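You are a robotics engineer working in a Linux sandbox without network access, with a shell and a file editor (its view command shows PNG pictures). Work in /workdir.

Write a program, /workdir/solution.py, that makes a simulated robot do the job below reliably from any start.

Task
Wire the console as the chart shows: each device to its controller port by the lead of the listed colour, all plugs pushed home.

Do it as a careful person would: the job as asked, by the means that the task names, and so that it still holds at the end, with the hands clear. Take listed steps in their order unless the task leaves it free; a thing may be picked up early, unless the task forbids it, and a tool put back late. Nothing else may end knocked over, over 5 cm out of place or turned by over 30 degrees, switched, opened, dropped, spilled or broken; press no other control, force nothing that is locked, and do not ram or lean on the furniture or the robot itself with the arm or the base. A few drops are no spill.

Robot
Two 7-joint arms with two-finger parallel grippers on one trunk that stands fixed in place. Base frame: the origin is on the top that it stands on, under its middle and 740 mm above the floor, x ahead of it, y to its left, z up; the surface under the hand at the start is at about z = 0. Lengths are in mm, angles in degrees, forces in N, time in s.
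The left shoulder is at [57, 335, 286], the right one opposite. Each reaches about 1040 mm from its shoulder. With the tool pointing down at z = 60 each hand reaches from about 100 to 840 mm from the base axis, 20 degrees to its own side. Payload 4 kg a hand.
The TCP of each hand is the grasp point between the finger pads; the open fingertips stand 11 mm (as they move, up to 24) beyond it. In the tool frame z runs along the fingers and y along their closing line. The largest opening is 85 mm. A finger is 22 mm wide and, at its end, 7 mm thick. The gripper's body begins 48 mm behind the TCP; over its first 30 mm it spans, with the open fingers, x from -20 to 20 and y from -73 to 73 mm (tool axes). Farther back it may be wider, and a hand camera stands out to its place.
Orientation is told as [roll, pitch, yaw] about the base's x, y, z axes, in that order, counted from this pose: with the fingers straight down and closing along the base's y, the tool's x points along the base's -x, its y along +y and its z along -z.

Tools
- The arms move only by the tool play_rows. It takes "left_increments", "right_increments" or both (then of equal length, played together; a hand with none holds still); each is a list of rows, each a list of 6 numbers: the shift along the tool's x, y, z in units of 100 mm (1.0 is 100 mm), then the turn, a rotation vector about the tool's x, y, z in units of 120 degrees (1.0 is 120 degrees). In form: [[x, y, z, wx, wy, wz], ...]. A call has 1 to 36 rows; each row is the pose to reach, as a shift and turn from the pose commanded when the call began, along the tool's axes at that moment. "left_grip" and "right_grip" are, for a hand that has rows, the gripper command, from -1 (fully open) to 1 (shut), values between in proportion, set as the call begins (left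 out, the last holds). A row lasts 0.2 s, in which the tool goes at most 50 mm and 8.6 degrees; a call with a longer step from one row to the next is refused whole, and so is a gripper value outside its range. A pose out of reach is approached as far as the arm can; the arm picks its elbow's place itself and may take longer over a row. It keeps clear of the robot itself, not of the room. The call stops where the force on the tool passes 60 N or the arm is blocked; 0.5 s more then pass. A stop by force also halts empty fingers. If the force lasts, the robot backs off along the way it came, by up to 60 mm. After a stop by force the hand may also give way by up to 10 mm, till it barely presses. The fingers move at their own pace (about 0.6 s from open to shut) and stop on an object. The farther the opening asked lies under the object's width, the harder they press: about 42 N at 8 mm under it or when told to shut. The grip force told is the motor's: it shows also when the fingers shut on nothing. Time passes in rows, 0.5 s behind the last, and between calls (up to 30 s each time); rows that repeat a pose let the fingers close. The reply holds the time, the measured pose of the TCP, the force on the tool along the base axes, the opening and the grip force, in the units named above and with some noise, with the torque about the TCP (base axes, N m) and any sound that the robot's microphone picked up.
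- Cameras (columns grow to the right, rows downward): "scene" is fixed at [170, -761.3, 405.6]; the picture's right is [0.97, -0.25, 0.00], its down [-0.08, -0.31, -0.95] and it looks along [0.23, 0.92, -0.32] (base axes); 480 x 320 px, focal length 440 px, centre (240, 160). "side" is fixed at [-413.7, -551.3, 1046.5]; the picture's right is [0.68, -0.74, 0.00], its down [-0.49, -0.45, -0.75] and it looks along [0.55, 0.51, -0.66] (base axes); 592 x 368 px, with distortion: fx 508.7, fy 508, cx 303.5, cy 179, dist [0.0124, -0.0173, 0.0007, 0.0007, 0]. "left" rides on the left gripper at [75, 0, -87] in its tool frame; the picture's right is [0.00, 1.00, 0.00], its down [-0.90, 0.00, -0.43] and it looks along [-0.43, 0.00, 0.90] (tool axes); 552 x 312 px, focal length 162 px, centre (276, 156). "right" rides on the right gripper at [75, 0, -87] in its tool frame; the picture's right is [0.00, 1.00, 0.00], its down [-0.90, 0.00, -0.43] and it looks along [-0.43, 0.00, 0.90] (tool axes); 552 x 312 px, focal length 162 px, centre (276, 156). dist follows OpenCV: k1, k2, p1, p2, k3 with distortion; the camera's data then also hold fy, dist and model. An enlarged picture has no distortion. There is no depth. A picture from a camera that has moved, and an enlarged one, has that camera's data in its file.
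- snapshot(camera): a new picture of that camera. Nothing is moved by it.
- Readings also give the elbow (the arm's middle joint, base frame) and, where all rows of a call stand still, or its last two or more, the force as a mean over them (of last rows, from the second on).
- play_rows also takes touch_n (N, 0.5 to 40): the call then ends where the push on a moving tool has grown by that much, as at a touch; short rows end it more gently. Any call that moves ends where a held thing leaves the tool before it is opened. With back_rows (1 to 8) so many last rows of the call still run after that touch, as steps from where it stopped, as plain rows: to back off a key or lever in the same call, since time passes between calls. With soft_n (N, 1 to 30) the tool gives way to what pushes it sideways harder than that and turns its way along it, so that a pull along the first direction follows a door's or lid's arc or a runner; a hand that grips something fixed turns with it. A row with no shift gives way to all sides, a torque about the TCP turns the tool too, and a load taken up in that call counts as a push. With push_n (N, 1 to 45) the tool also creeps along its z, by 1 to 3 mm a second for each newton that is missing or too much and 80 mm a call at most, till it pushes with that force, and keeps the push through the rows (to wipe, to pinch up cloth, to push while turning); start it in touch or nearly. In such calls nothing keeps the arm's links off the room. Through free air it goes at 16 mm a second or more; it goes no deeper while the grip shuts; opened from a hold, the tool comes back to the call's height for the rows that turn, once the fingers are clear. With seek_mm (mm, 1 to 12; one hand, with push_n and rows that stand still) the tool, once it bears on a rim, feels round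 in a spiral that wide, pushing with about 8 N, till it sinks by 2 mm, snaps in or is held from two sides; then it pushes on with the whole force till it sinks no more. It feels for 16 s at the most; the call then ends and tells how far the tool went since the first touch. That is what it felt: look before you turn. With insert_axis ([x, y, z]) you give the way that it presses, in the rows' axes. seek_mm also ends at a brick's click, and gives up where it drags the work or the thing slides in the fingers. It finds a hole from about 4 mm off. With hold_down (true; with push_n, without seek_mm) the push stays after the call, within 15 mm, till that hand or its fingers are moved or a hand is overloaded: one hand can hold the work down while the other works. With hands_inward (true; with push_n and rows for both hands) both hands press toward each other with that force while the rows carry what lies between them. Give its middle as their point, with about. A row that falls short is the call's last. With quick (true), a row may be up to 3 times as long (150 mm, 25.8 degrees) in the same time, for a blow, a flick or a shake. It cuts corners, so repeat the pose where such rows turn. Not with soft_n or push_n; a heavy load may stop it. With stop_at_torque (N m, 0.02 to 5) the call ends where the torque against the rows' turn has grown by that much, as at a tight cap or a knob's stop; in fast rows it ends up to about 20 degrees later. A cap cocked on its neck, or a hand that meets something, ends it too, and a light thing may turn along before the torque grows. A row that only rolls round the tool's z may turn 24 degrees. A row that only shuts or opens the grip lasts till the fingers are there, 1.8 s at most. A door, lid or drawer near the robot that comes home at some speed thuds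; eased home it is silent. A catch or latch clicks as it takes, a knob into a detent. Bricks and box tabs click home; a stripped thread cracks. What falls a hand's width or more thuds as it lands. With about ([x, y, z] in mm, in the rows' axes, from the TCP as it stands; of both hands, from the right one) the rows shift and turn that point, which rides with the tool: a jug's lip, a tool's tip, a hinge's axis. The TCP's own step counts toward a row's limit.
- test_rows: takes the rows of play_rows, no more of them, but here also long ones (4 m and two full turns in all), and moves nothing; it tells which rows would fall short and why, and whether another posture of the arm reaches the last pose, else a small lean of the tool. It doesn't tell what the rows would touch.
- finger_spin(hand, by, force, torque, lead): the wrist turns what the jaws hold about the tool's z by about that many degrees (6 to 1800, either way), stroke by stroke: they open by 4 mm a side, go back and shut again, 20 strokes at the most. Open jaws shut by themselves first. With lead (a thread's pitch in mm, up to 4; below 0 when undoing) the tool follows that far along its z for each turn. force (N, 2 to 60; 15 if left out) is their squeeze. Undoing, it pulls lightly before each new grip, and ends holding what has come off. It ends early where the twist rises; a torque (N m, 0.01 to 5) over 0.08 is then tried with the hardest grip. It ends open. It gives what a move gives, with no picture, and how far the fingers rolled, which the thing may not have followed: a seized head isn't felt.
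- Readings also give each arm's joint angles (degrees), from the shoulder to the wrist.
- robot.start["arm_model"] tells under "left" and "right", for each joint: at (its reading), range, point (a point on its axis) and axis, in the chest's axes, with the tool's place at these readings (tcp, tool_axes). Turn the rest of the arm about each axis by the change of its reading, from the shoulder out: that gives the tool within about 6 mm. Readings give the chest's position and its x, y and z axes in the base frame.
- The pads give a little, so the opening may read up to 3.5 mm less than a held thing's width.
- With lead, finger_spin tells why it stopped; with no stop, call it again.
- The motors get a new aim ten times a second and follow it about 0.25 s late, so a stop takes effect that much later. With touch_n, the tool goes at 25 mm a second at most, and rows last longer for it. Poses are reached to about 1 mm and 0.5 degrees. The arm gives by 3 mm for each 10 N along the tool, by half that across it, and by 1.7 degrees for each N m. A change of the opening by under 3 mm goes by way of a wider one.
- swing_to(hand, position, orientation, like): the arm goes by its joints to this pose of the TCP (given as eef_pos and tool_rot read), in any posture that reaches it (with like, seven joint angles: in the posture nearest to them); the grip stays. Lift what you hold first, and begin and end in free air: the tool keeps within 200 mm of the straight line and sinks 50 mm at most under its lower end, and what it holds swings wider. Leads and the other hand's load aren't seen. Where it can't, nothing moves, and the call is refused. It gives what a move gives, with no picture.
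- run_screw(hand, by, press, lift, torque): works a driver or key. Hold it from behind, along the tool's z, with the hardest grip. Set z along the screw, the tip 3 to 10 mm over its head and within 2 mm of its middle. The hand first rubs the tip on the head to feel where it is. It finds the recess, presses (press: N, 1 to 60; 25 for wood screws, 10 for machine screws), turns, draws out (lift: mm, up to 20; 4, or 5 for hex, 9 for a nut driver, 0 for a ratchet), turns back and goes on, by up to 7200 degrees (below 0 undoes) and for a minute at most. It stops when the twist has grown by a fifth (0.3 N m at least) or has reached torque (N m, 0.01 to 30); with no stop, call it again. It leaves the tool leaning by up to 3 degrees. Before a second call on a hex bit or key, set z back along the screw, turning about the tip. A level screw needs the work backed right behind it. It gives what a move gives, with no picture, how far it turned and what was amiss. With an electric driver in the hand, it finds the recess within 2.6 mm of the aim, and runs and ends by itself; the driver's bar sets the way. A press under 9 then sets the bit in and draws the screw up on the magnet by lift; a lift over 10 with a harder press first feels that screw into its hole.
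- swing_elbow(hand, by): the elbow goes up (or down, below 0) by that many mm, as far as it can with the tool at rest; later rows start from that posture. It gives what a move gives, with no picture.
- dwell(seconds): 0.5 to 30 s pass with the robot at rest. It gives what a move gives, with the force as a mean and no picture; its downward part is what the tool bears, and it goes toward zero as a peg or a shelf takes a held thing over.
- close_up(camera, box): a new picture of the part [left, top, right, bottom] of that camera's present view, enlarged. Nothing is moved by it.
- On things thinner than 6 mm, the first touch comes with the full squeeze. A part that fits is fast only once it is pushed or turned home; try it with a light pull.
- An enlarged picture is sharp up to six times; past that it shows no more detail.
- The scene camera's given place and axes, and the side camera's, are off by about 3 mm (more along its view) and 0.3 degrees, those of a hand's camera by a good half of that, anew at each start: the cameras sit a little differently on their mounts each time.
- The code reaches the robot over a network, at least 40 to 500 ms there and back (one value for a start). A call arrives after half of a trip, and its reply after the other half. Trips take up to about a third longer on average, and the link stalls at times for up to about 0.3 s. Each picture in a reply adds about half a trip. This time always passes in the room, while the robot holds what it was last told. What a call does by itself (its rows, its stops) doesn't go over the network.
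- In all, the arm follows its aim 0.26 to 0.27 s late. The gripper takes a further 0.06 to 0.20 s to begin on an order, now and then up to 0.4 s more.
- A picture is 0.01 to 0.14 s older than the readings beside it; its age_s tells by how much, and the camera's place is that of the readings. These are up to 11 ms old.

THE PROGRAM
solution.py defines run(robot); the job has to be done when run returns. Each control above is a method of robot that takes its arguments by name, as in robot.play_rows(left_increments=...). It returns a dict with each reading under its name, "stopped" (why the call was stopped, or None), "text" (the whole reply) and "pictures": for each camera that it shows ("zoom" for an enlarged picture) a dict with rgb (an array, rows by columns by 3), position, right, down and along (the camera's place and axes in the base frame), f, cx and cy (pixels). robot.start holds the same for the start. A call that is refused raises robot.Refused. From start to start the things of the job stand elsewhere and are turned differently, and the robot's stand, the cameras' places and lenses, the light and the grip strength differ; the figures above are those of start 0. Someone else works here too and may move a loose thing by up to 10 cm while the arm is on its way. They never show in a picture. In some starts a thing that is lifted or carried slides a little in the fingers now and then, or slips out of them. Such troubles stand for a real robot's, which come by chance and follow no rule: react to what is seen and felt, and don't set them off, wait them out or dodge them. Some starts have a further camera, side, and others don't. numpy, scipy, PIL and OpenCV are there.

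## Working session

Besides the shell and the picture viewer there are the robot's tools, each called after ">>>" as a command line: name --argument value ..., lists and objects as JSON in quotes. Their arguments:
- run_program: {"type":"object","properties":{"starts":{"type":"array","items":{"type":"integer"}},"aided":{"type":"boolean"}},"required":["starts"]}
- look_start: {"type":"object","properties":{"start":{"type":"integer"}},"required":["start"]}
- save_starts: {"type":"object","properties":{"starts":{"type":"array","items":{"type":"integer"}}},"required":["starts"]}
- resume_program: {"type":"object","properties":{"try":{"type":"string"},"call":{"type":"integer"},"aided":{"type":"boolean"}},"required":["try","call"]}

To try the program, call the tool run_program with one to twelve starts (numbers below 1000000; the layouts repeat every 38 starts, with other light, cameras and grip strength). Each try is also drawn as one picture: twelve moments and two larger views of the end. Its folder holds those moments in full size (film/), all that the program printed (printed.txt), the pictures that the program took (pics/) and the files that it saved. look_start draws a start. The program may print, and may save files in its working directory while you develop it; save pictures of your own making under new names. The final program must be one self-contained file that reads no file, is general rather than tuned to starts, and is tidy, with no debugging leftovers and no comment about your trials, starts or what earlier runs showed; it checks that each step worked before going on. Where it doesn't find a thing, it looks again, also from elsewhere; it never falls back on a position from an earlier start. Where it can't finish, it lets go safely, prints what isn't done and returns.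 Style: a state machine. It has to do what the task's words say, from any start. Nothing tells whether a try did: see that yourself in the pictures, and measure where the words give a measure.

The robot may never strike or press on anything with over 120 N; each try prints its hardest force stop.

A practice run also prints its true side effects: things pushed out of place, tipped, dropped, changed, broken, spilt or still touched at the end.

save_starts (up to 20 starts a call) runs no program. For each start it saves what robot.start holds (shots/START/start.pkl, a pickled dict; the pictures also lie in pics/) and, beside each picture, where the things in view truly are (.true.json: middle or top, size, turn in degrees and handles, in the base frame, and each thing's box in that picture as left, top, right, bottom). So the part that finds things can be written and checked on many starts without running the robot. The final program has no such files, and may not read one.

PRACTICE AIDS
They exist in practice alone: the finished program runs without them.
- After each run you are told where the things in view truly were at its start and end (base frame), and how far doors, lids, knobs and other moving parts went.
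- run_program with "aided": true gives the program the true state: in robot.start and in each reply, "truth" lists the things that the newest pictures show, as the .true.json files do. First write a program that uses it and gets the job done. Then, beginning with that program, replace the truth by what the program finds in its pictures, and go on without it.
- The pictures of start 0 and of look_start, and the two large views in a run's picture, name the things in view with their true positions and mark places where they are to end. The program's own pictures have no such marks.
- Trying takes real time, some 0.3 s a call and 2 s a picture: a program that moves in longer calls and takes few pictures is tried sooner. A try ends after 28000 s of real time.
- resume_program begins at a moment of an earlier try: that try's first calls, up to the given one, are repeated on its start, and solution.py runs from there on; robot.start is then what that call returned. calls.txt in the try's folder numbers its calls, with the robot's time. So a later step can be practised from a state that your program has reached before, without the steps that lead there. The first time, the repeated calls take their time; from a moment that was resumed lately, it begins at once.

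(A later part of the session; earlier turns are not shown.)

```bash
cd /workdir; cat dev/src/h_job.py
```

```text
# ---------------------------------------------------------------- the job

def around(point, half, heights=(0.0,)):
    """The corners and middle of a level square about a point, at each height over it."""
    return point + grid((-half, 0, half), (-half, 0, half), heights)


class Job:
    """The state machine. Each state is a method that does one step, checks it and returns the next state."""
    PATIENCE, LAYINGS = 30, 5

    def __init__(self, robot):
        self.robot, self.room, self.table = robot, Room(), Table()
        self.hand = Hand(robot, "left", self.room)
        self.eye = Eye(robot, self.hand)
        self.planner = Planner(self.room, self.table, self.hand)
        self.leads, self.expected, self.raised = {}, {}, {}
        self.tried = {colour: [] for colour in COLOURS}
        self.delays = Counter()
        self.chart_view = self.view = self.colour = self.socket = self.hole = self.cord_way = None
        self.plugs = self.step = self.taken = None
        self.direct = self.surveyed = self.inspected = False
        self.setbacks = self.pushes = self.sweeps = self.layings = self.presses = 0

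    def run(self):
        state = self.make_room
        while state:
            try:
                state = state()
            except Exception as setback:
                isinstance(setback, Setback) or __import__("traceback").print_exc(file=__import__("sys").stdout)  # dev
                print(f"Setback in '{state.__name__}': {setback}.")
                state = self.after_setback(state)

    def after_setback(self, state):
        self.setbacks += 1
        self.delays[self.colour] += 4 if state in (self.find_plug, self.approach, self.lay_down) else 1
        if state in (self.take, self.regrip) and self.step:
            self.planner.failed.append(self.step)
        if self.hand.load:
            return self.let_fall if state == self.lay_down or self.setbacks >= self.PATIENCE else self.lay_down
        return self.withdraw if self.setbacks < self.PATIENCE + 3 else self.report

    def open_sockets(self, colour):
        return [name for name in self.leads[colour] if name not in self.room.standing]

    @property
    def anchor(self):
        """Where the cord of the present lead is tied by a plug that is home."""
        names = [name for name in self.leads[self.colour] if name in self.room.standing]
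        return self.room.seated(names[0]).at(TAIL) if names else None

    @property
    def far_way(self):
        """The way along the console that leads away from the loose leads."""
        return self.room.console.axes[:, 0]

    # ---- getting to know the place

    def make_room(self):
        """Raises both hands and draws the right arm back."""
        right = Hand(self.robot, "right", self.room)
        right.line(right.pose[0] * [1, 1, 0] + 430 * UP)
        right.swing(np.array([0, -30, 0, 100, 0, 95, right.joints[6]]))
        joints, own = right.arm.forward(right.joints)[2][0], self.hand.arm.shoulder
        self.room.posts += [(joints[0] * [1, 1, 0], joints[1], 55), (joints[1], joints[3], 55), (joints[3], joints[5], 55),
                            (joints[5], right.pose[0], 100), (own * [1, 1, 0], own, 50)]
        self.hand.line(self.hand.pose[0] * [1, 1, 0] + 430 * UP, width=OPEN)
        return self.seek_console

    def seek_console(self):
        for x, y in ((330, 90), (300, -120), (350, 300), (230, 60)):
            view = self.eye.look([np.array([x, y, z]) for z in (560.0, 500.0)], around(np.array([x, y, 0.0]), 300))
            console, score = find_console(view, (x, y))
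            if score > 0.5:
                self.room.console = fit_console([view], console)[0]
                self.eye.white = panel_colour(view, self.room.console)
                return self.seek_chart
        raise Setback("the console isn't found")

    def seek_chart(self):
        console = self.room.console
        behind = console.to_base(grid((-260, 0, 260), (130, 230), (0,)))
        points = np.vstack([behind, behind + console.axes[:, 1] * 110 + 200 * UP])
        for x, y, z in np.roll([(0, -50, 470), (-100, 0, 470), (80, -90, 450)], -self.setbacks, 0):
            view = self.eye.look([console.to_base([x, y, z]), console.to_base([x - 60, y, z + 30])], points)
            chart, score = find_chart(view, console)
            if score > 0.4:
                self.chart_view = self.eye.shoot(chart.to_base(on_card(*grid((-220, 220), (0, 245)).T)))
                self.room.chart = chart = find_chart(self.chart_view, console)[0]
                self.room.wall = self.room.wall or Place(*chart.to_base([0, STAND_DEPTH + 35, 0])[:2], chart.yaw)
                return self.study_console
        raise Setback("the chart isn't found")

    def study_console(self):
        """Looks at the console from all sides: that tells how the camera sits. Reads the chart by its labels."""
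        console = self.room.console
        rings = console.to_base(grid((-150, 0, 150), (-80, 55), (DECK,)))
        views, labels = [], {}
        for place, turned in (((120, -90, 270), 0), ((0, -20, 300), 0), ((0, -20, 300), 1), ((-190, -20, 250), 0)):
            places = [console.to_base(np.add(place, shift)) for shift in ((0, 0, 0), (-50, 0, 0), (-50, -30, 50))]
            views.append(self.eye.look(places, rings, -views[-1].axes[:, 0] if turned else None))
            if len(views) == 2:
                near = [self.eye.shoot(console.to_base(grid(xs, (-80, 30), (DECK,)))) for xs in ((-158, 5), (-32, 158))]
        self.room.console, self.eye.mount = fit_console(views, console, calibrate=True)
        self.eye.white = panel_colour(views[1], self.room.console)
        for view in near:
            view.remount(self.eye.mount)
        for name, (x, _) in SOCKETS.items():
            labels[name] = label_words(near[x >= 0], self.room.console, name)
        rows = read_chart(self.chart_view, self.room.chart, labels)
        print("The chart says:", "; ".join(f"{device} to {port} by {colour}" for device, colour, port in rows))
        self.leads = {colour: sorted((device, port), key=SOCKETS.get) for device, colour, port in rows}
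        return self.survey

    def survey(self):
        """Looks over the console and the table around it, and follows the console if it has been moved."""
        console = self.room.console
        points = console.to_base(grid((-250, 60, 370), (-240, -60, 100), (0,)))
        view = self.eye.look([console.to_base(place) for place in ((30, -70, 430), (-20, -20, 430), (0, 0, 480))], points)
        rough, score = find_console(view, (console.x, console.y))
        if score < 0.4:
            raise Setback("the console isn't seen")
        near = self.eye.shoot(rough.to_base(grid((-165, 165), (-70, 70), (DECK, 100))))
        for guess in (rough, console) if console.apart(rough) > 14 else (console,):
            try:
                fitted = fit_console([near], guess)[0]
            except Setback:
                continue
            print("   console", round(score, 2), round(console.apart(rough)), round(console.apart(fitted), 1))  # dev
            if console.apart(fitted) > 3:
                self.room.console = fitted
            break
        self.table.note(view, self.room)
        return self.carry if self.hand.load else self.choose

    # ---- finding and taking a plug

    def choose(self):
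        """Picks the next lead. The farthest go in first, so that no cord is drawn across a finished one."""
        colours = [colour for colour in self.leads if self.open_sockets(colour)]
        if not colours:
            return self.inspect
        self.inspected = False
        self.colour = min(colours, key=lambda c: (self.delays[c] // 4, -sum(SOCKETS[name][0] for name in self.leads[c])))
        return self.find_plug

    def lookouts(self):
        """Where to look for a plug, the likeliest first: (camera places, points to take in)."""
        console = self.room.console
        if self.colour in self.expected:
            spot = self.expected[self.colour] * [1, 1, 0]
            yield [spot + [x, 0, 330] for x in (0, 80, -80, 160)], around(spot, 140)
        for x, y, half in ((-270, 0, (110, 290)), (-270, -170, (200, 160)), (-270, 190, (200, 160)),
                           (0, -40, (220, 190)), (-480, 0, (130, 290)), (300, -40, (170, 220))):
            points = console.to_base(grid((x - half[0], x, x + half[0]), (y - half[1], y, y + half[1]), (0,)))
            yield [console.to_base([x + dx, y + dy, 380]) for dx, dy in ((0, 0), (0, 80), (0, -80), (-90, 0))], points

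    def find_plug(self):
        for places, points in self.lookouts():
            try:
                self.view = self.eye.look(places, points)
            except Setback:
                continue
            self.table.note(self.view, self.room)
            found = find_plugs(self.view, self.room)
            self.room.lying = [plug for plug in self.room.lying if not self.view.sees(plug.middle)] + sum(found.values(), [])
            self.plugs = found[self.colour][:len(self.open_sockets(self.colour))]
            if self.plugs:
                return self.approach
        return self.start_over(f"no loose {self.colour} plug is found")

    def approach(self):
        """Goes to a plug: to take it for its socket if that can be, else to lay it down in a better place."""
        steps = self.planner.direct(self.plugs, self.open_sockets(self.colour)[0], self.view, self.far_way)
        self.direct = bool(steps)
        print("   found", [(*np.round(self.room.console.to_own(p.middle)).tolist(), round((azimuth_of(p.axis) - self.room.console.yaw + 180) % 360 - 180)) for p in self.plugs])  # dev
        if not steps and self.layings < self.LAYINGS:
            steps = self.planner.aside(self.plugs, self.view)
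            if not steps or steps[0].cost > ANEW:
                length = 160 if self.anchor is None else 50
                steps = best_of(steps + self.planner.pinches(self.plugs, self.colour, self.view, length))
        if not steps and self.anchor is None and self.delays[self.colour] >= 4:
            self.room.lying = []
            steps = self.planner.aside(self.plugs, self.view)
        if not steps:
            return self.start_over(f"the hand has no room at the {self.colour} plug")
        self.go_to(steps)
        print(f"Taking {self.colour} at {np.round(self.room.console.to_own(self.step.plug.middle)[:2])} slant {angle_between(self.step.grip.axis, UP):.0f} cost {self.step.cost:.0f}", self.direct, 'CORD' * int(on_cord(self.step.grip)))  # dev
        return self.take

    def start_over(self, reason):
        """A lead whose second plug can't be had is drawn out of the way by its first one."""
        if self.anchor is None or self.setbacks >= self.PATIENCE:
            raise Setback(reason)
        print(f"Unplugging the lead, as {reason}.")
        self.setbacks += 1
        self.socket = next(name for name in self.leads[self.colour] if name in self.room.standing)
        self.cord_way = (self.expected[self.colour] - self.anchor) * [1, 1, 0]
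        return self.regrip

    def go_to(self, steps):
        self.step = None
        self.step = steps[self.hand.travel([step.posture for step in steps])]

    def take(self):
        """Looks at the plug from near, and grips it if it still lies there."""
        hand, step, plug = self.hand, self.step, self.step.plug
        if not on_cord(step.grip):
            plug, score = fit_plug([self.eye.shoot(around(plug.middle, 40))], self.colour, plug, np.eye(3)[:2], [UP], 1.3)
            print("   near", round(score, 2), np.round(plug.middle - step.plug.middle, 1)[:2], np.round(angle_between(plug.axis, step.plug.axis)))  # dev
            if score < 0.6:
                raise Setback(f"the {self.colour} plug isn't where it was seen")
        position, axes = taking_pose(plug, step.grip)
        if not hand.line(position + DROP * UP, axes=axes, width=step.width, step=5, touch_n=8):
            raise Setback("the hand was stopped on its way to the plug")
        on_cord(step.grip) and self.eye.shoot(around(plug.middle, 70))  # dev
        drift = (hand.pose[0] - position) * [1, 1, 0]
        hand.line(position - drift - 2 * on_cord(step.grip) * UP, touch_n=6, step=3)
        if hand.pose[0][2] - position[2] > 2.5:
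            raise Setback("the fingers came down on something")
        self.close_on(plug.to_tool(*hand.pose), self.anchor)
        self.room.lying = [other for other in self.room.lying if np.linalg.norm(other.middle - plug.middle) > 12]
        self.expected[self.colour] = plug.middle
        hand.line(hand.aim[0] + LIFT * UP, step=25)
        self.check_grip()
        if not self.direct:
            return self.lay_down
        return self.hoist if self.anchor is None else self.throw

    def close_on(self, plug, anchor):
        """Shuts the fingers on a plug that is at this place in the tool frame."""
        self.hand.grip(0)
        least, most = girths(self.step.grip)
        if not least < self.hand.width < most:
            raise Setback(f"the fingers closed to {self.hand.width:.0f} mm, not on a plug")
        self.hand.load = Load(Plug(plug.middle * [1, 0, 1], unit(plug.axis * [1, 0, 1])), anchor)
        self.taken, self.pushes, self.surveyed = self.step, 0, False

    def check_grip(self):
        if self.hand.width < girths(self.taken.grip)[0]:
            self.hand.load = None
            self.hand.grip(AJAR)
            self.expected[self.colour] = self.hand.pose[0]
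            raise Setback(f"the {self.colour} plug slipped out of the fingers")

    def regrip(self):
        """Takes hold of a plug that stands in its socket."""
        hand, grip = self.hand, grip_of(PLUGGING_SLANTS[0], back=2)
        self.go_over_socket(grip)
        position = self.step.position + self.raised.get(self.socket, 0) * UP
        hand.line(position - BACK * self.step.axes[:, 2], width=self.step.width, step=20)
        if not hand.line(position, step=4, touch_n=8):
            raise Setback("the hand was stopped on its way to the standing plug")
        try:
            self.close_on(grip, None)
        finally:
            if hand.width < RADIUS:
                del self.room.standing[self.socket]
                self.expected[self.colour] = hand.pose[0]
        return self.pull_out if self.open_sockets(self.colour) else self.press

    def pull_out(self):
        hand = self.hand
        hand.line(hand.aim[0] + 18 * UP, step=3)
        if hand.heard("pop") or hand.width > RADIUS:
            del self.room.standing[self.socket]
        self.check_grip()
        hand.line(self.step.position + HOVER * UP, step=25)
        self.check_grip()
        return self.hoist

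    # ---- carrying it

    def lay_down(self):
        """Lays the held plug where it is easy to take; failing that, back where it was."""
        hand, grip = self.hand, self.taken.grip
        steps = self.planner.layings(self.colour, grip, self.anchor, self.tried[self.colour])
        self.layings += 1 if steps else self.LAYINGS
        if steps and self.anchor is None:
            self.room.lying = [plug for plug in self.room.lying if plug not in self.plugs]
            steps = [step for step in steps if np.allclose(step.position, steps[0].position)]
            self.land_other_plug(steps[0].plug.at(-TRAIL), grip, steps[0].posture, pitch=0)
        elif not steps and self.taken.plug.axis[2] > -0.5:
            steps = self.planner.from_here(self.planner.takings(self.taken.plug, grip))
        self.go_to(steps)
        print("   laying", self.layings, np.round(self.room.console.to_own(self.step.plug.middle)[:2]), round((azimuth_of(self.step.plug.axis) - self.room.console.yaw + 180) % 360 - 180), round(self.step.cost))  # dev
        self.check_grip()
        hand.line(self.step.position + DROP * UP, step=25)
        hand.line(self.step.position + 0.3 * UP, touch_n=4, step=3)
        hand.grip(self.step.width)
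        hand.load = None
        hand.line(hand.aim[0] + LIFT * UP, step=25)
        self.expected[self.colour] = self.step.plug.middle
        self.tried[self.colour].append(self.step.plug.middle)
        if self.anchor is None and self.layings >= self.LAYINGS:
            self.layings = 0
            raise Setback(f"no good place is found for the {self.colour} plug")
        return self.choose if self.setbacks < self.PATIENCE else self.withdraw

    def let_fall(self):
        """Lowers the held plug as far as there is room, and lets go."""
        hand = self.hand
        position, axes = hand.pose
        hand.load = None
        self.expected[self.colour] = position
        hand.line(self.planner.free_run(position, axes, OPEN, -position[2] * UP, 15), step=12, touch_n=4)
        hand.grip(OPEN)
        return self.withdraw

    def pass_through(self, points, grip, goal, pitch=PIN_DOWN):
        """Carries the held plug through the points, or near them, on the way to the goal posture."""
        for point in points:
            for shift in ((0, 0, 0), (0, 0, -50), (80, 0, -50)):
                try:
                    self.hand.travel(self.planner.passings(point + shift, grip, goal, pitch))
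                    break
                except Snag:
                    raise
                except Setback:
                    print("   skipped", np.round(point + shift))  # dev
                    continue
            self.check_grip()

    def land_other_plug(self, place, grip, goal, pitch=PIN_DOWN):
        """Lifts the lead by the held plug, so that the other one hangs, and sets that down at the place."""
        here, there = self.hand.pose[0] * [1, 1, 0], place * [1, 1, 0]
        self.hand.load.anchor = None
        self.pass_through([here + HANGING * UP, there + HANGING * UP, there + LANDING * UP], grip, goal, pitch)
        self.hand.load.anchor = there

    def pluggings(self, grip):
        steps = self.planner.from_here(self.planner.pluggings(self.socket, grip, self.cord_way), 0.5)
        if not steps:
            raise Setback(f"the hand has no room at {self.socket}")
        return steps

    def hoist(self):
        """Lands the lead's other plug on bare table, where it can be taken once the held one is home."""
        self.room.lying = [plug for plug in self.room.lying if plug not in self.plugs]
        self.socket, other = self.planner.landing(self.colour, self.leads[self.colour], self.tried[self.colour])
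        print("   landing", self.socket, np.round(self.room.console.to_own(other.middle)[:2]), round((azimuth_of(other.axis) - self.room.console.yaw + 180) % 360 - 180))  # dev
        self.expected[self.colour], self.cord_way, self.layings = other.middle, other.axis, 0
        self.tried[self.colour].append(other.middle)
        grip = self.hand.load.plug
        self.land_other_plug(other.at(TIP), grip, self.pluggings(grip)[0].posture)
        return self.carry

    def throw(self):
        """Takes the second plug over and beyond the first, so that the cord's loop falls clear of the open sockets."""
        self.socket, self.cord_way, grip = self.open_sockets(self.colour)[0], self.far_way, self.hand.load.plug
        middle = self.room.console.to_base([self.room.console.to_own(self.anchor)[0], 0, 0])
        if (self.hand.pose[0] - middle) @ self.far_way < 100:
            points = [middle + ahead * self.far_way + z * UP for ahead, z in ((0, 320), (190, 250), (200, 160))]
            self.pass_through(points, grip, self.pluggings(grip)[0].posture)
        return self.carry

    def go_over_socket(self, grip):
        self.step = None
        self.go_to(self.pluggings(grip))
        print("   side", round(azimuth_of(self.room.console.axes.T @ self.step.axes[:, 0])), "cost", round(self.step.cost))  # dev

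    def carry(self):
        """Brings the plug over its socket, and sees that the console is still there."""
        room = self.room
        self.go_over_socket(self.hand.load.plug)
        self.check_grip()
        view = self.eye.shoot(around(room.socket(self.socket), 80))
        rings = find_rings(view, room.console, [name for name in SOCKETS if name not in room.standing], 8)
        print("   rings", len(rings))  # dev
        if rings:
            in_place = np.median(np.linalg.norm(ring_errors(view, room.console, rings), axis=1)) < 2.5
        else:
            in_place = any(is_standing(view, room.seated(name), colour)
                           for name, colour in room.standing.items() if colour != "white")
        if in_place or self.surveyed:
            return self.gauge
        self.surveyed = True
        return self.survey

    # ---- plugging it in

    def gauge(self):
        """Sees how the plug sits in the fingers: it may have lain aslant, or have slid."""
        hand, step = self.hand, self.step
        ends = np.array([TAIL - 8, TIP + 14])
        first = self.eye.shoot(hand.load.plug.to_base(*hand.pose).at(ends))
        hand.line(hand.aim[0] - 25 * UP, step=25)
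        plug = hand.load.plug.to_base(*hand.pose)
        plug, score = fit_held([self.eye.shoot(plug.at(ends)), first], plug, *hand.pose)
        seen = plug.to_tool(*hand.pose)  # dev
        print("   gauge", round(score, 2), np.round(seen.at(TIP) - hand.load.plug.at(TIP), 1), round(angle_between(seen.axis, UP) - angle_between(hand.load.plug.axis, UP)))  # dev
        if score > 0.26:
            hand.load.plug = plug.to_tool(*hand.pose)
        elif self.pushes:
            raise Setback("it can't be seen how the plug sits in the fingers")
        if angle_between(hand.load.plug.axis, step.grip.axis) > 8:
            self.go_over_socket(hand.load.plug)
        else:
            step.position, step.axes = seated_pose(self.room.socket(self.socket), hand.load.plug, azimuth_of(step.axes[:, 0]))
        return self.lower

    def lower(self):
        """Brings the pin down to just over the socket."""
        hand, step = self.hand, self.step
        if not (hand.line(step.position + 50 * UP, axes=step.axes, step=25)
                and hand.line(step.position + 21 * UP, step=5, touch_n=6)):
            hand.line(step.position + HOVER * UP, step=25)
            raise Setback("the hand was stopped on its way to the socket")
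        self.sweeps = 0
        return self.aim

    def aim(self):
        """Lines the pin up with the hole as the camera sees it, and looks whether a cord is in the way."""
        hand, room, step = self.hand, self.room, self.step
        self.check_grip()
        view = self.eye.shoot(around(room.socket(self.socket), 13, (0, 25)))
        ring = find_rings(view, room.console, [self.socket], 5)
        forward, sideways = step.level_axes
        socket = room.socket(self.socket)
        self.hole = view.at_height(ring[self.socket], DECK) if ring else socket
        error = (socket - hand.load.plug.to_base(*hand.pose).at(TIP)) * [1, 1, 0] + 0.3 * forward
        step.position[:2] = (hand.aim[0] + error + (self.hole - socket) @ sideways * sideways)[:2]
        print("   ring", ring and np.round(step.level_axes @ (self.hole - socket), 1))  # dev
        sweeps_due = 2 if is_covered(view, self.hole) else 1 if self.pushes or not ring else 0
        return self.sweep if self.sweeps < sweeps_due else self.feel

    def sweep(self):
        """Pushes any cord off the socket with the pin, farther each time."""
        hand, step = self.hand, self.step
        forward, sideways = step.level_axes
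        level = step.position + (TIP - FACE) * UP
        start = (-7 if self.sweeps else 7) * forward
        hand.line(level + start + 7 * UP, axes=step.axes, step=10)
        hand.line(level + start - 3 * UP, touch_n=3, step=2)
        level[2] = min(hand.pose[0][2], level[2] + 1.5) + 0.7
        hand.line(level + start)
        goals, reach = [], 18 + 10 * min(self.sweeps + self.pushes, 2)
        for way in (-unit(start), sideways, -sideways, unit(start)):
            goals += [self.planner.free_run(level, step.axes, 2 * RADIUS, reach * way, 1.5)] * 2 + [level]
        hand.line(*goals, step=15, touch_n=8)
        print("   swept", bool(hand.reply["stopped"]))  # dev
        hand.line(hand.aim[0] + 7 * UP, *[step.position + 21 * UP] * 2, axes=step.axes)
        self.sweeps += 1
        return self.aim

    def feel(self):
        """Sets the pin down lightly. If it meets the hole's rim, its line of sight tells how far off it is."""
        hand, step = self.hand, self.step
        above = step.position + 18 * UP
        hand.line(above, above, axes=step.axes, step=10)
        missed = hand.line(step.position + 1 * UP, step=2, touch_n=3)
        position, axes = hand.pose
        tip, camera = hand.load.plug.to_base(position, axes).at(TIP), position + axes @ CAMERA_AT
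        spot = camera + (tip - camera) * (RIM - camera[2]) / (tip[2] - camera[2])
        print("   feel", round(DECK - tip[2], 1), np.round(step.level_axes @ (self.hole - spot), 1) if tip[2] > DECK - 3 else "", "MISSED" * int(missed))  # dev
        if missed or tip[2] > DECK + 3:
            return self.draw_back
        if tip[2] > DECK - 3:
            shift = np.clip((self.hole - spot) @ step.level_axes[0], -2, 3.5) * step.level_axes[0]
            hand.line(position + 5 * UP, *[position + 5 * UP + shift] * 2)
        return self.push

    def push(self):
        hand, step = self.hand, self.step
        hand.line(*[hand.aim[0]] * 2, push_n=26, seek_mm=4 + 2 * self.pushes, insert_axis=hand.load.plug.axis.tolist())
        print("   depth", round(DECK - hand.load.plug.to_base(*hand.pose).at(TIP)[2], 1), np.round(step.level_axes @ (hand.pose[0] - step.position), 1), round(float(angle_between(hand.pose[1][:, 2], step.axes[:, 2])), 1), hand.heard("snap"))  # dev
        if not hand.heard("snap"):
            return self.draw_back
        print(f"The {self.colour} plug is home in {self.socket}.")
        return self.let_go

    def draw_back(self):
        """Lifts a plug that didn't go home, for another attempt."""
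        hand, step = self.hand, self.step
        self.eye.shoot(around(self.room.socket(self.socket), 25, (0, 45)))  # dev
        self.pushes += 1
        hand.line(hand.aim[0] + 22 * UP, step=6)
        hand.line(step.position + HOVER * UP, axes=step.axes, step=25)
        self.check_grip()
        if self.pushes < 3:
            return self.gauge
        raise Setback(f"the plug didn't go home in {self.socket}")

    def press(self):
        """Pushes a plug home that has come up in its socket."""
        hand = self.hand
        hand.line(*[hand.aim[0]] * 2, push_n=26, seek_mm=1, insert_axis=hand.load.plug.axis.tolist())
        return self.let_go

    def let_go(self):
        hand = self.hand
        self.room.standing[self.socket] = self.colour
        hand.load, self.layings = None, 0
        hand.grip(self.step.width)
        hand.line(hand.aim[0] - BACK * hand.aim[1][:, 2], step=15)
        hand.line(hand.aim[0] + 70 * UP, step=25)
        if self.open_sockets(self.colour):
            return self.find_plug
        self.delays.clear()
        return self.survey

    # ---- the end

    def inspect(self):
        """Looks at the console from three sides: each plug has to stand in its socket, all the way down."""
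        room, views = self.room, []
        points = room.console.to_base(grid((-160, 0, 160), (-55, 55), (DECK, 95)))
        for place in ((-260, -60, 260), (0, -230, 260), (200, -100, 280)):
            shifts = ((0, 0, 0), (-50, 40, 30), (0, 80, 60), (0, 0, 120))
            with suppress(Setback):
                views.append(self.eye.look([room.console.to_base(np.add(place, shift)) for shift in shifts], points))
        if len(views) < 2:
            raise Setback("the console can't be seen from two sides")
        heights = {name: standing_height(views, room.seated(name), colour) for name, colour in room.standing.items()}
        print("   heights", list(heights.values()))  # dev
        self.raised = {name: height for name, height in heights.items() if height and height > 3}
        self.inspected = True
        if None in heights.values():
            room.standing = {name: colour for name, colour in room.standing.items() if heights[name] is not None}
            raise Setback("a plug has come out of its socket")
        if self.raised and self.presses < 3:
            self.presses += 1
            self.socket = list(self.raised)[self.presses % len(self.raised)]
            self.colour, self.cord_way = room.standing[self.socket], self.far_way
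            return self.regrip
        return self.report

    def withdraw(self):
        """Opens the hand and lifts it clear after a setback."""
        hand = self.hand
        if hand.pose[0][2] < 150:
            hand.line(hand.pose[0], width=max(hand.width, AJAR + 2))
            hand.line(hand.aim[0] + LIFT * UP, step=15)
        if self.setbacks >= self.PATIENCE:
            return self.report
        return self.choose if self.leads else self.seek_console

    def report(self):
        undone = [f"the {colour} lead isn't in {name}" for colour in self.leads for name in self.open_sockets(colour)]
        undone += [f"the plug in {name} isn't pushed home" for name in self.raised]
        if not self.leads:
            undone.append("the chart hasn't been read, so nothing is wired")
        elif not self.inspected:
            undone.append("the plugs haven't had their last check")
        print("Not done: " + "; ".join(undone) if undone else "The console is wired as the chart shows.")


def run(robot):
    Job(robot).run()
```

```bash
cd /workdir; cat dev/src/a_core.py dev/src/b_motion.py
```

```text
"""Wires the console as its chart shows.

The left hand does the work and the looking; the right arm is parked out of its way. A plug is
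taken at a slant from behind, so that a quarter turn of the hand stands it over its socket with the
pin in full view of the hand camera. A plug that can't be taken like that is first laid down anew.
Lengths are in mm and angles in degrees, in the base frame unless a name says otherwise.
"""
import copy
import itertools
import re
import warnings
from collections import Counter
from contextlib import suppress
from dataclasses import dataclass
from functools import cached_property

import cv2
import numpy as np
from scipy.optimize import least_squares, linear_sum_assignment, minimize
from scipy.spatial.transform import Rotation

warnings.filterwarnings("ignore", "Gimbal lock")

UP = np.array([0.0, 0.0, 1.0])
TOOL_DOWN = np.diag([-1.0, 1.0, -1.0])

# The console, in its own frame: x along the rows, y from the ports to the devices.
DECK, RIM = 45.4, 44.0
CONSOLE_HALF = np.array([160.0, 105.0])
RING = 9.0
PORTS = {f"{kind} {n + 1}": (first + 37.0 * n, -40.0)
         for kind, first in (("IN", -133.5), ("OUT", 22.5)) for n in range(4)}
DEVICES = {name: (62.0 * (n - 2), 40.0) for n, name in
           enumerate(("START BUTTON", "GUARD SWITCH", "CUBE SENSOR", "READY LAMP", "BUZZER"))}
SOCKETS = {**PORTS, **DEVICES}

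# The chart, in its own frame: x to the right along its foot, y toward its back.
CARD_HALF, CARD_HEIGHT, CARD_LEAN, STAND_DEPTH = 210.0, 302.0, np.radians(29.0), 193.0
CARD_ROWS = 209.5 - 44.7 * np.arange(5)
SWATCH = (-23.0, 108.0)

# A plug, along its axis from its middle toward the pin.
TIP, FACE, REAR, TAIL, RADIUS = 25.5, 11.5, -16.5, -25.5, 6.5
CORD, PINCH = 390.0, 42.0
COLOURS = ("red", "yellow", "green", "blue", "white")

# The hand, in the tool frame.
FINGERTIP, PAD_HALF = 24.0, 11.0
CAMERA_AT = np.array([75.0, 0.0, -87.0])
CAMERA_AXES = np.array([[0, 1, 0], [-0.9031, 0, -0.4294], [-0.4294, 0, 0.9031]]).T
OPEN, AJAR = 26.0, 20.0


class Setback(Exception):
    """A step didn't work; the job goes on from a new look."""


class Snag(Setback):
    """A cord has caught on something and holds the hand back."""


# ---------------------------------------------------------------- geometry

def unit(v):
    v = np.asarray(v, float)
    return v / np.maximum(np.linalg.norm(v, axis=-1, keepdims=True), 1e-9)


def heading(azimuth, pitch=0.0):
    a, p = np.broadcast_arrays(np.radians(azimuth), np.radians(pitch))
    return np.stack([np.cos(a) * np.cos(p), np.sin(a) * np.cos(p), np.sin(p)], -1)


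def azimuth_of(v):
    return np.degrees(np.arctan2(v[..., 1], v[..., 0]))


def angle_between(a, b):
    return np.degrees(np.arccos(np.clip((unit(a) * unit(b)).sum(-1), -1, 1)))


def frame(x, z):
    """Axes with this z and an x as near as may be to the given one."""
    z = unit(z)
    x = unit(x - z * (x * z).sum(-1, keepdims=True))
    x, z = np.broadcast_arrays(x, z)
    return np.stack([x, np.cross(z, x), z], -1)


def grid(*axes):
    return np.stack(np.meshgrid(*axes, indexing="ij"), -1).reshape(-1, len(axes)).astype(float)


def ramp(x, low, high):
    return np.clip((x - low) / (high - low), 0, 1)


def box_distance(points, low, high):
    out = np.maximum(low - points, points - high)
    return np.linalg.norm(np.maximum(out, 0), axis=-1) + np.minimum(out.max(-1), 0)


def segment_distance(points, a, b):
    along = b - a
    t = ((points - a) * along).sum(-1, keepdims=True) / (along * along).sum(-1, keepdims=True)
    return np.linalg.norm(points - a - np.clip(t, 0, 1) * along, axis=-1)


@dataclass
class Place:
    """Where a thing stands on the table."""
    x: float
    y: float
    yaw: float

    @property
    def axes(self):
        return frame(heading(self.yaw), UP)

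    def to_base(self, points):
        return np.asarray(points, float) @ self.axes.T + [self.x, self.y, 0]

    def to_own(self, points):
        return (np.asarray(points, float) - [self.x, self.y, 0]) @ self.axes

    def apart(self, other):
        """How far the ends of the console are from where they would be at the other place."""
        ends = np.outer((-1, 1), [CONSOLE_HALF[0], 0, 0])
        return np.linalg.norm(self.to_base(ends) - other.to_base(ends), axis=1).max()


@dataclass(eq=False)
class Plug:
    """A plug's middle and the way its pin points."""
    middle: np.ndarray
    axis: np.ndarray

    def at(self, along):
        return self.middle + np.multiply.outer(along, self.axis)

    def __getitem__(self, index):
        return Plug(self.middle[index], self.axis[index])

    def turned(self, angle):
        return Plug(self.middle, heading(azimuth_of(self.axis) + angle))

    def to_base(self, position, axes):
        return Plug(position + axes @ self.middle, axes @ self.axis)

    def to_tool(self, position, axes):
        return Plug((self.middle - position) @ axes, self.axis @ axes)

    def balls(self):
        along = np.array([22.0, 16.0, 6.0, -2.5, -11.0, -21.0])
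        return np.c_[self.at(along), [2.5, 2.5, RADIUS, RADIUS, RADIUS, 3.5]]


# ---------------------------------------------------------------- the arm and what is in its way

class Arm:
    """Kinematics of a seven-joint arm, for many postures at once."""

    def __init__(self, start, hand):
        model = start["arm_model"][hand]
        chest, turn = np.array(start["chest position"]), np.array(start["chest axes"]).T
        points = np.vstack([model["point"], model["tcp"]]) @ turn.T + chest
        axes = unit(np.array(model["axis"]) @ turn.T)
        tool = turn @ np.array(model["tool_axes"]).T
        for j, angle in enumerate(model["at"]):
            back = Rotation.from_rotvec(-angle * axes[j], degrees=True).as_matrix()
            points[j + 1:] = points[j] + (points[j + 1:] - points[j]) @ back.T
            axes[j + 1:] = axes[j + 1:] @ back.T
            tool = back @ tool
        self.points, self.axes, self.tool = points, axes, Rotation.from_matrix(tool).as_matrix()
        self.low, self.high = np.array(model["range"]).T
        self.signs = np.round(axes[np.arange(7), [2, 1, 2, 1, 2, 1, 2]])
        self.shoulder = np.array([points[0, 0], points[0, 1], points[1, 2]])
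        self.upper, self.fore, self.hand = np.diff(points[[1, 3, 5, 7], 2])
        self.crosses = np.cross(axes[:, None], np.eye(3)).transpose(0, 2, 1)

    def forward(self, q):
        """TCP, tool axes, joint points and joint axes of each posture."""
        q = np.radians(np.atleast_2d(q))
        turn = np.broadcast_to(np.eye(3), (len(q), 3, 3))
        point = np.broadcast_to(self.points[0], (len(q), 3))
        points, axes = [], []
        for j, cross in enumerate(self.crosses):
            points.append(point)
            axes.append(turn @ self.axes[j])
            angle = q[:, j, None, None]
            turn = turn @ (np.eye(3) + np.sin(angle) * cross + (1 - np.cos(angle)) * (cross @ cross))
            point = point + turn @ (self.points[j + 1] - self.points[j])
        return point, turn @ self.tool, np.stack(points, 1), np.stack(axes, 1)

    def margin(self, q):
        return np.minimum(q - self.low, self.high - q).min(-1)

    def refine(self, q, position, axes=None, steps=3):
        """The postures nearest to q that reach the pose, or the position alone."""
        q = np.array(np.atleast_2d(q), float)
        for _ in range(steps):
            tcp, tool, points, joint_axes = self.forward(q)
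            error = (position - tcp) / 300
            jacobian = np.cross(joint_axes, tcp[:, None] - points) / 300
            ease = np.ones(q.shape + (1,))
            if axes is None:
                ease = ramp(np.minimum(q - self.low, self.high - q), 4, 40)[..., None]
            else:
                turn = Rotation.from_matrix(axes @ tool.transpose(0, 2, 1)).as_rotvec()
                error = np.hstack([error, turn])
                jacobian = np.concatenate([jacobian, joint_axes], 2)
            normal = jacobian.transpose(0, 2, 1) @ (ease * jacobian) + 1e-4 * np.eye(error.shape[1])
            q += np.degrees(((ease * jacobian) @ np.linalg.solve(normal, error[..., None]))[..., 0]).clip(-40, 40)
            if axes is None:
                q = q.clip(self.low + 8, self.high - 8)
        return q

    def slack(self, position, axes):
        """How far within its reach the wrist is at each pose."""
        span = np.linalg.norm(position - axes[..., 2] * self.hand - self.shoulder, axis=-1)
        return np.minimum(span - 255, self.upper + self.fore - 12 - span)

    def postures(self, position, axes):
        """Postures that reach a pose, over the elbow's places and both ways to bend the shoulder and the wrist."""
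        if self.slack(position, axes) < 0:
            return np.zeros((0, 7))
        reach = position - axes[:, 2] * self.hand - self.shoulder
        span = np.linalg.norm(reach)
        line = frame(UP, reach)
        ahead = (self.upper ** 2 - self.fore ** 2 + span ** 2) / (2 * span)
        swivel = heading(np.arange(-100, 101, 10)) * np.sqrt(self.upper ** 2 - ahead ** 2)
        elbow = (swivel + ahead * UP) @ line.T
        hinge = np.cross(elbow, reach - elbow)
        upper, fore = (frame(np.cross(hinge, link), link) for link in (elbow, reach - elbow))
        shoulder = Rotation.from_matrix(upper).as_euler("ZYZ", degrees=True)
        wrist = Rotation.from_matrix(fore.transpose(0, 2, 1) @ axes @ self.tool.T).as_euler("ZYZ", degrees=True)
        bend = angle_between(elbow, reach - elbow)[:, None]
        ways = [(angles, angles * [1, -1, 1] + [180, 0, 180]) for angles in (shoulder, wrist)]
        q = np.vstack([np.hstack([first, bend, last]) for first, last in itertools.product(*ways)])
        q = (q * self.signs + 180) % 360 - 180
        q = q[(self.margin(q) > 0) & (q[:, 1] > -45) & (np.abs(q[:, 2]) < 95)]
        if len(q):
            q = self.refine(q, position, axes)
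            q = q[(np.linalg.norm(self.forward(q)[0] - position, axis=1) < 1) & (self.margin(q) > 5)]
        return q


def hand_boxes(width):
    """The half of the hand at y > 0 as boxes (low corner, high corner); the fingers come first."""
    y = width / 2
    return np.array([
        [[-PAD_HALF, y, -14], [PAD_HALF, y + 7, FINGERTIP]],
        [[-PAD_HALF, y + 7, -14], [PAD_HALF, y + 13.5, 17]],
        [[-14, y, -35], [14, y + 36, -14]],
        [[-18, y, -50], [18, y + 48, -35]],
        [[-20, 0, -100], [20, 68, -50]],
        [[-55, 0, -125], [-32, 20, -82]],
        [[64, 0, -121], [96, 15, -88]],
        [[37, 0, -170], [78, 47, -135]],
        [[-38, 0, -200], [38, 38, -100]]], float)


def hand_points(width, boxes=slice(None)):
    corners = np.array([c for box in hand_boxes(width)[boxes] for c in itertools.product(*box.T)])
    return np.unique(np.vstack([corners, corners * [1, -1, 1]]), axis=0)


class Room:
    """What the left arm has to keep clear of."""
    MAST = [((0, 0, 0), (0, 0, 60), 58), ((-100, 0, 100), (55, 0, 100), 35),
            ((-10, 0, 100), (-125, 0, 620), 30), ((-125, 0, 620), (-125, 0, 1200), 35)]

    def __init__(self):
        self.console = self.chart = self.wall = None
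        self.posts = [(np.array(a, float), np.array(b, float), r) for a, b, r in self.MAST]
        self.standing = {}
        self.lying = []

    def socket(self, name):
        return self.console.to_base([*SOCKETS[name], DECK])

    def seated(self, name):
        return Plug(self.socket(name) + FACE * UP, -UP)

    def on_console(self, points, rim=0.0):
        return (np.abs(self.console.to_own(points)[..., :2]) < CONSOLE_HALF + rim).all(-1)

    def ground(self, points):
        return np.where(self.on_console(points), DECK, 0.0)

    def to_ground(self, points):
        """Distance to the table and the console's case."""
        gap = points[..., 2]
        if self.console:
            case = box_distance(self.console.to_own(points), np.r_[-CONSOLE_HALF, -50], np.r_[CONSOLE_HALF, DECK])
            gap = np.minimum(gap, case)
        return gap

    def to_things(self, points):
        """Distance to the chart and the robot's own posts."""
        gap = np.min([segment_distance(points, a, b) - r for a, b, r in self.posts], 0)
        if not self.chart:
            return np.minimum(gap, points[..., 2] - CARD_HEIGHT)
        x, y, z = np.moveaxis(self.chart.to_own(points), -1, 0)
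        sides = np.stack([np.abs(x) - CARD_HALF, np.maximum.reduce([
            z * np.sin(CARD_LEAN) - (y + 3) * np.cos(CARD_LEAN), z - CARD_HEIGHT * np.cos(CARD_LEAN), y - STAND_DEPTH])], -1)
        return np.minimum(gap, np.linalg.norm(np.maximum(sides, 0), axis=-1) + np.minimum(sides.max(-1), 0))

    def to_furniture(self, points):
        """Distance to those things and to the wall behind the chart."""
        gap = self.to_things(points)
        return np.minimum(gap, -self.wall.to_own(points)[..., 1]) if self.wall else gap

    def fixed_balls(self):
        """The devices and the standing plugs, as rows of centre and radius."""
        if not self.console:
            return np.zeros((0, 4))
        tops = np.array([[x + dx, 82 + dy, DECK + 8] for x, _ in DEVICES.values() for dx, dy in grid((-9, 9), (-6, 6))])
        devices = np.c_[self.console.to_base(tops), np.full(len(tops), 10.0)]
        return np.vstack([devices] + [self.seated(name).balls() for name in self.standing])

    def balls(self):
        return np.vstack([self.fixed_balls()] + [plug.balls() - [0, 0, 0, 2] for plug in self.lying])

    def arches(self):
        """Where the cords rise from the standing plugs."""
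        return np.array([[*self.socket(name) + 50 * UP, 30] for name in self.standing]).reshape(-1, 4)


def hand_to_balls(positions, axes, width, balls):
    """For each pose, the hand's least distance to the balls."""
    if not len(balls):
        return np.full(len(positions), 1000.0)
    local = (balls[:, :3] - positions[:, None]) @ axes
    local[..., 1] = np.abs(local[..., 1])
    boxes = hand_boxes(width)
    return (box_distance(local[:, :, None], boxes[:, 0], boxes[:, 1]).min(2) - balls[:, 3]).min(1)


def placed(points, positions, axes):
    return positions[:, None] + points @ axes.transpose(0, 2, 1)


def hand_fits(room, positions, axes, width):
    """Clearance of the hand at work in each pose: the fingertips may come within 1 mm of the ground."""
    axes = np.broadcast_to(axes, (len(positions), 3, 3))
    tips, rest = (placed(hand_points(width, part), positions, axes) for part in (slice(2), slice(2, None)))
    edges = placed(grid((-PAD_HALF, PAD_HALF), (-width / 2 - 7, 0, width / 2 + 7), (-7, 0, 8, 16)), positions, axes)
    gap = np.minimum.reduce([room.to_ground(rest).min(1) - 5, room.to_furniture(rest).min(1) - 12,
                             room.to_furniture(tips).min(1) - 5, room.to_ground(edges).min(1) + 4,
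                             hand_to_balls(positions, axes, width, room.balls())])
    return np.where(room.to_ground(tips).min(1) > 0.8, gap, -1.0)


def links_gap(room, arm, q):
    """Clearance of the arm's links from the room, and of its hand from the arm itself."""
    tcp, _, joints, _ = arm.forward(q)
    elbow, wrist = joints[:, 3, None], joints[:, 5, None]
    share = np.linspace(0, 1, 6)[:, None]
    upper = elbow + share[:3] * (arm.shoulder - elbow)
    lower = np.concatenate([elbow + share * (wrist - elbow), wrist + 0.55 * share * (tcp[:, None] - wrist)], 1)
    links = np.concatenate([upper, lower], 1)
    hand = wrist + share * (tcp[:, None] - wrist)
    to_balls = np.linalg.norm(links[:, :, None] - room.balls()[:, :3], axis=-1).min((1, 2), initial=1000)
    return np.minimum.reduce([room.to_furniture(links).min(1) - 50, room.to_ground(links).min(1) - 52, to_balls - 55,
                              segment_distance(hand, arm.shoulder, elbow).min(1) - 125])


# ---------------------------------------------------------------- moving

@dataclass
class Load:
    """A plug in the hand (tool frame), and the point that its cord is tied to, if any."""
    plug: Plug
    anchor: np.ndarray = None


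class Hand:
    """One arm: its readings, its straight moves and its swings between postures."""

    def __init__(self, robot, side, room):
        self.robot, self.side, self.room = robot, side, room
        self.arm = Arm(robot.start, side)
        self.reply = robot.start
        self.aim = self.pose
        self.load = None
        self.dice = np.random.default_rng(0)

    def reading(self, name):
        return np.array(self.reply[f"{self.side}_{name}"], float)

    @property
    def pose(self):
        turn = Rotation.from_euler("xyz", self.reading("tool_rot"), degrees=True)
        return self.reading("eef_pos"), turn.as_matrix() @ TOOL_DOWN

    @property
    def joints(self):
        return self.reading("joint angles")

    @property
    def width(self):
        return float(self.reading("grip_width"))

    def heard(self, sound):
        return bool(re.search(rf"heard:.*{sound}", self.reply["text"]))

    def line(self, *goals, axes=None, width=None, step=40.0, **options):
        """Goes straight through the positions; tells whether it got to the last one."""
        origin, start_axes = self.aim
        axes = start_axes if axes is None else axes
        turn = Rotation.from_matrix(start_axes.T @ axes).as_rotvec(degrees=True)
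        path, last = [], origin
        for goal in goals:
            count = int(np.ceil(max(np.linalg.norm(goal - last) / step, np.linalg.norm(turn) / 8, 1)))
            path += list(np.linspace(last, goal, count + 1)[1:])
            last = goal
        turning = max(np.ceil(np.linalg.norm(turn) / 8), 1)
        rows = [[*((p - origin) @ start_axes / 100), *(turn / 120 * min((i + 1) / turning, 1))]
                for i, p in enumerate(path)]
        options[f"{self.side}_increments"] = np.array(rows).tolist()
        if width is not None:
            options[f"{self.side}_grip"] = 1 - 2 * width / 85
        try:
            self.reply = self.robot.play_rows(**options)
        except self.robot.Refused as refusal:
            raise Setback(f"a move was refused: {refusal}") from None
        arrived = not self.reply["stopped"] and np.linalg.norm(self.pose[0] - last) < 6
        self.aim = (np.array(last, float), axes) if arrived and "push_n" not in options else self.pose
        return arrived

    def grip(self, width):
        self.line(self.aim[0], width=width)

    def swing(self, q):
        position, axes = (x[0] for x in self.arm.forward(q)[:2])
        angles = Rotation.from_matrix(axes @ TOOL_DOWN).as_euler("xyz", degrees=True)
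        try:
            self.reply = self.robot.swing_to(hand=self.side, position=position.tolist(),
                                             orientation=angles.tolist(), like=q.tolist())
        except self.robot.Refused:
            return False
        arrived = not self.reply["stopped"] and np.linalg.norm(self.pose[0] - position) < 6
        self.aim = (position, axes) if arrived else self.pose
        if not arrived:
            raise Setback(f"a swing ended early: {self.reply['stopped']}")
        return True

    def follow(self, vias):
        """Swings through the postures, and turns back where a cord pulls."""
        for q in vias:
            before = self.joints
            if not self.swing(q):
                return False
            if np.linalg.norm(self.reading("force")) > 6:
                self.swing(before)
                raise Snag("a cord holds the hand back")
        return True

    def gap(self, q):
        """Clearance of the whole arm, with what it holds, in each posture."""
        tcp, tool = self.arm.forward(q)[:2]
        points = hand_points(OPEN)
        if self.load:
            points = np.vstack([points, self.load.plug.at(TIP)])
        points = placed(points, tcp, tool)
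        balls = np.vstack([self.room.balls(), self.room.arches()])
        return np.minimum.reduce([self.room.to_ground(points).min(1) - 10, self.room.to_furniture(points).min(1),
                                  hand_to_balls(tcp, tool, OPEN, balls), links_gap(self.room, self.arm, q)])

    def passable(self, vias):
        """Whether swings through these postures stay clear, near their straight lines and within the cord's reach."""
        legs = [np.linspace(a, b, int(np.abs(b - a).max() / 4) + 3) for a, b in zip(vias, vias[1:])]
        if self.arm.margin(vias[1:]).min() < 4:
            return False
        tracks = [self.arm.forward(leg)[0] for leg in legs]
        for tcp in tracks:
            if (segment_distance(tcp, tcp[0], tcp[-1] + 1e-3).max() > (60 if self.load else 150)
                    or tcp[:, 2].min() < min(tcp[0, 2], tcp[-1, 2]) - 35):
                return False
        tcp = np.vstack(tracks)
        if self.load and self.load.anchor is not None:
            stretch = np.linalg.norm(tcp - self.load.anchor, axis=1)
            if stretch.max() > max(0.8 * CORD, stretch[0] + 5, stretch[-1] + 5):
                return False
        gap = self.gap(np.vstack(legs))
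        near_ends = [gap[end] - 3 + 0.1 * np.linalg.norm(tcp - tcp[end], axis=1) for end in (0, -1)]
        return bool((gap >= np.minimum(np.minimum(*near_ends), 25)).all())

    def route(self, goal, stray):
        """The postures to swing through, the goal among them, or None. With stray, the ways tried vary by chance."""
        ends = self.arm.forward([self.joints, goal])[0]
        shapes = [(1, 0), (2, 0), (2, 50), (3, 30), (3, 90), (4, 60), (4, 160)]
        for count, rise in [(3, 60), (4, 120), (5, 30), (6, 200)] if stray else shapes:
            vias = np.linspace(self.joints, goal, count + 1)
            if count > 1:
                chance = stray * self.dice.normal(size=10)
                track = np.linspace(*ends, count + 1)[1:-1] + rise * UP + 40 * chance[7:]
                vias[1:-1] = self.arm.refine(vias[1:-1] + 12 * chance[:7], track, steps=6)
            if self.passable(vias):
                return vias[1:]
        return None

    def travel(self, goals):
        """Goes to the first of the postures that there is a way to, and returns its index."""
        for stray in (0, 0.5, 1, 1, 1.5, 2):
            for index, goal in enumerate(goals):
                vias = self.route(goal, stray)
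                if vias is not None and self.follow(vias):
                    return index
        raise Setback("there is no free way for the arm")

    def strain(self, q):
        """How awkward each posture is, in the units of joint travel."""
        return (6 * np.maximum(22 - self.arm.margin(q), 0) + 4 * np.maximum(20 - np.abs(q[:, 5]), 0)
                + 0.8 * np.maximum(np.abs(q[:, 2]) - 35, 0)
                + 1.5 * np.maximum(70 - links_gap(self.room, self.arm, q), 0))

    def stances(self, position, axes, shifts=()):
        """Postures at a pose from which straight moves by each of the shifts are free."""
        q = self.arm.postures(position, axes)
        if len(q):
            q = q[links_gap(self.room, self.arm, q) > 8]
        for shift in shifts:
            if len(q):
                there = self.arm.refine(q, position + shift, axes, steps=4)
                q = q[(self.arm.margin(there) > 6) & (links_gap(self.room, self.arm, there) > 3)
                      & (np.abs(there - q).max(1) < 45)
                      & (np.linalg.norm(self.arm.forward(there)[0] - position - shift, axis=1) < 1)]
        return q

    def stances_to_look(self, eye, points, across=None):
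        """Postures, best first, that have the camera at the eye and the points in clear view.

        With across, those come first in which the picture's right points that way.
        """
        sight = unit(unit(points - eye).mean(0))
        found, costs = [np.zeros((0, 7))], [np.zeros(0)]
        for azimuth, dip in grid(np.arange(0, 360, 20), (-0.15, -0.4)):
            axes = frame(heading(azimuth) + 0.01 * UP, sight) @ frame(np.array([1.0, 0, 0]), np.array([dip, 0, 1])).T
            hidden = 1 - in_clear_view((points - eye) @ axes @ CAMERA_AXES).mean()
            q = self.arm.postures(eye - axes @ CAMERA_AT, axes) if hidden < 0.5 else []
            if len(q):
                found.append(q)
                askew = 0 if across is None else angle_between(axes[:, 1], across)
                costs.append(1500 * hidden + 3 * askew + joint_travel(q, self.joints))
        q, cost = np.vstack(found), np.concatenate(costs)
        if not len(q):
            return q
        order = np.argsort(cost + self.strain(q))
        return q[order[self.gap(q)[order] > 20]]


def in_clear_view(local):
    """Whether points, in the camera's frame, are in its picture and not behind the fingers."""
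    x, y = np.moveaxis(local[..., :2] / np.maximum(local[..., 2:], 1.0), -1, 0)
    return (np.abs(x) < 1.68) & (np.abs(y) < 0.94) & (y < 0.055 + 0.42 * np.maximum(np.abs(x) - 0.22, 0))


def joint_travel(a, b):
    return np.linalg.norm((a - b) * [1, 1, 0.7, 1, 0.8, 1, 0.8], axis=-1)
```

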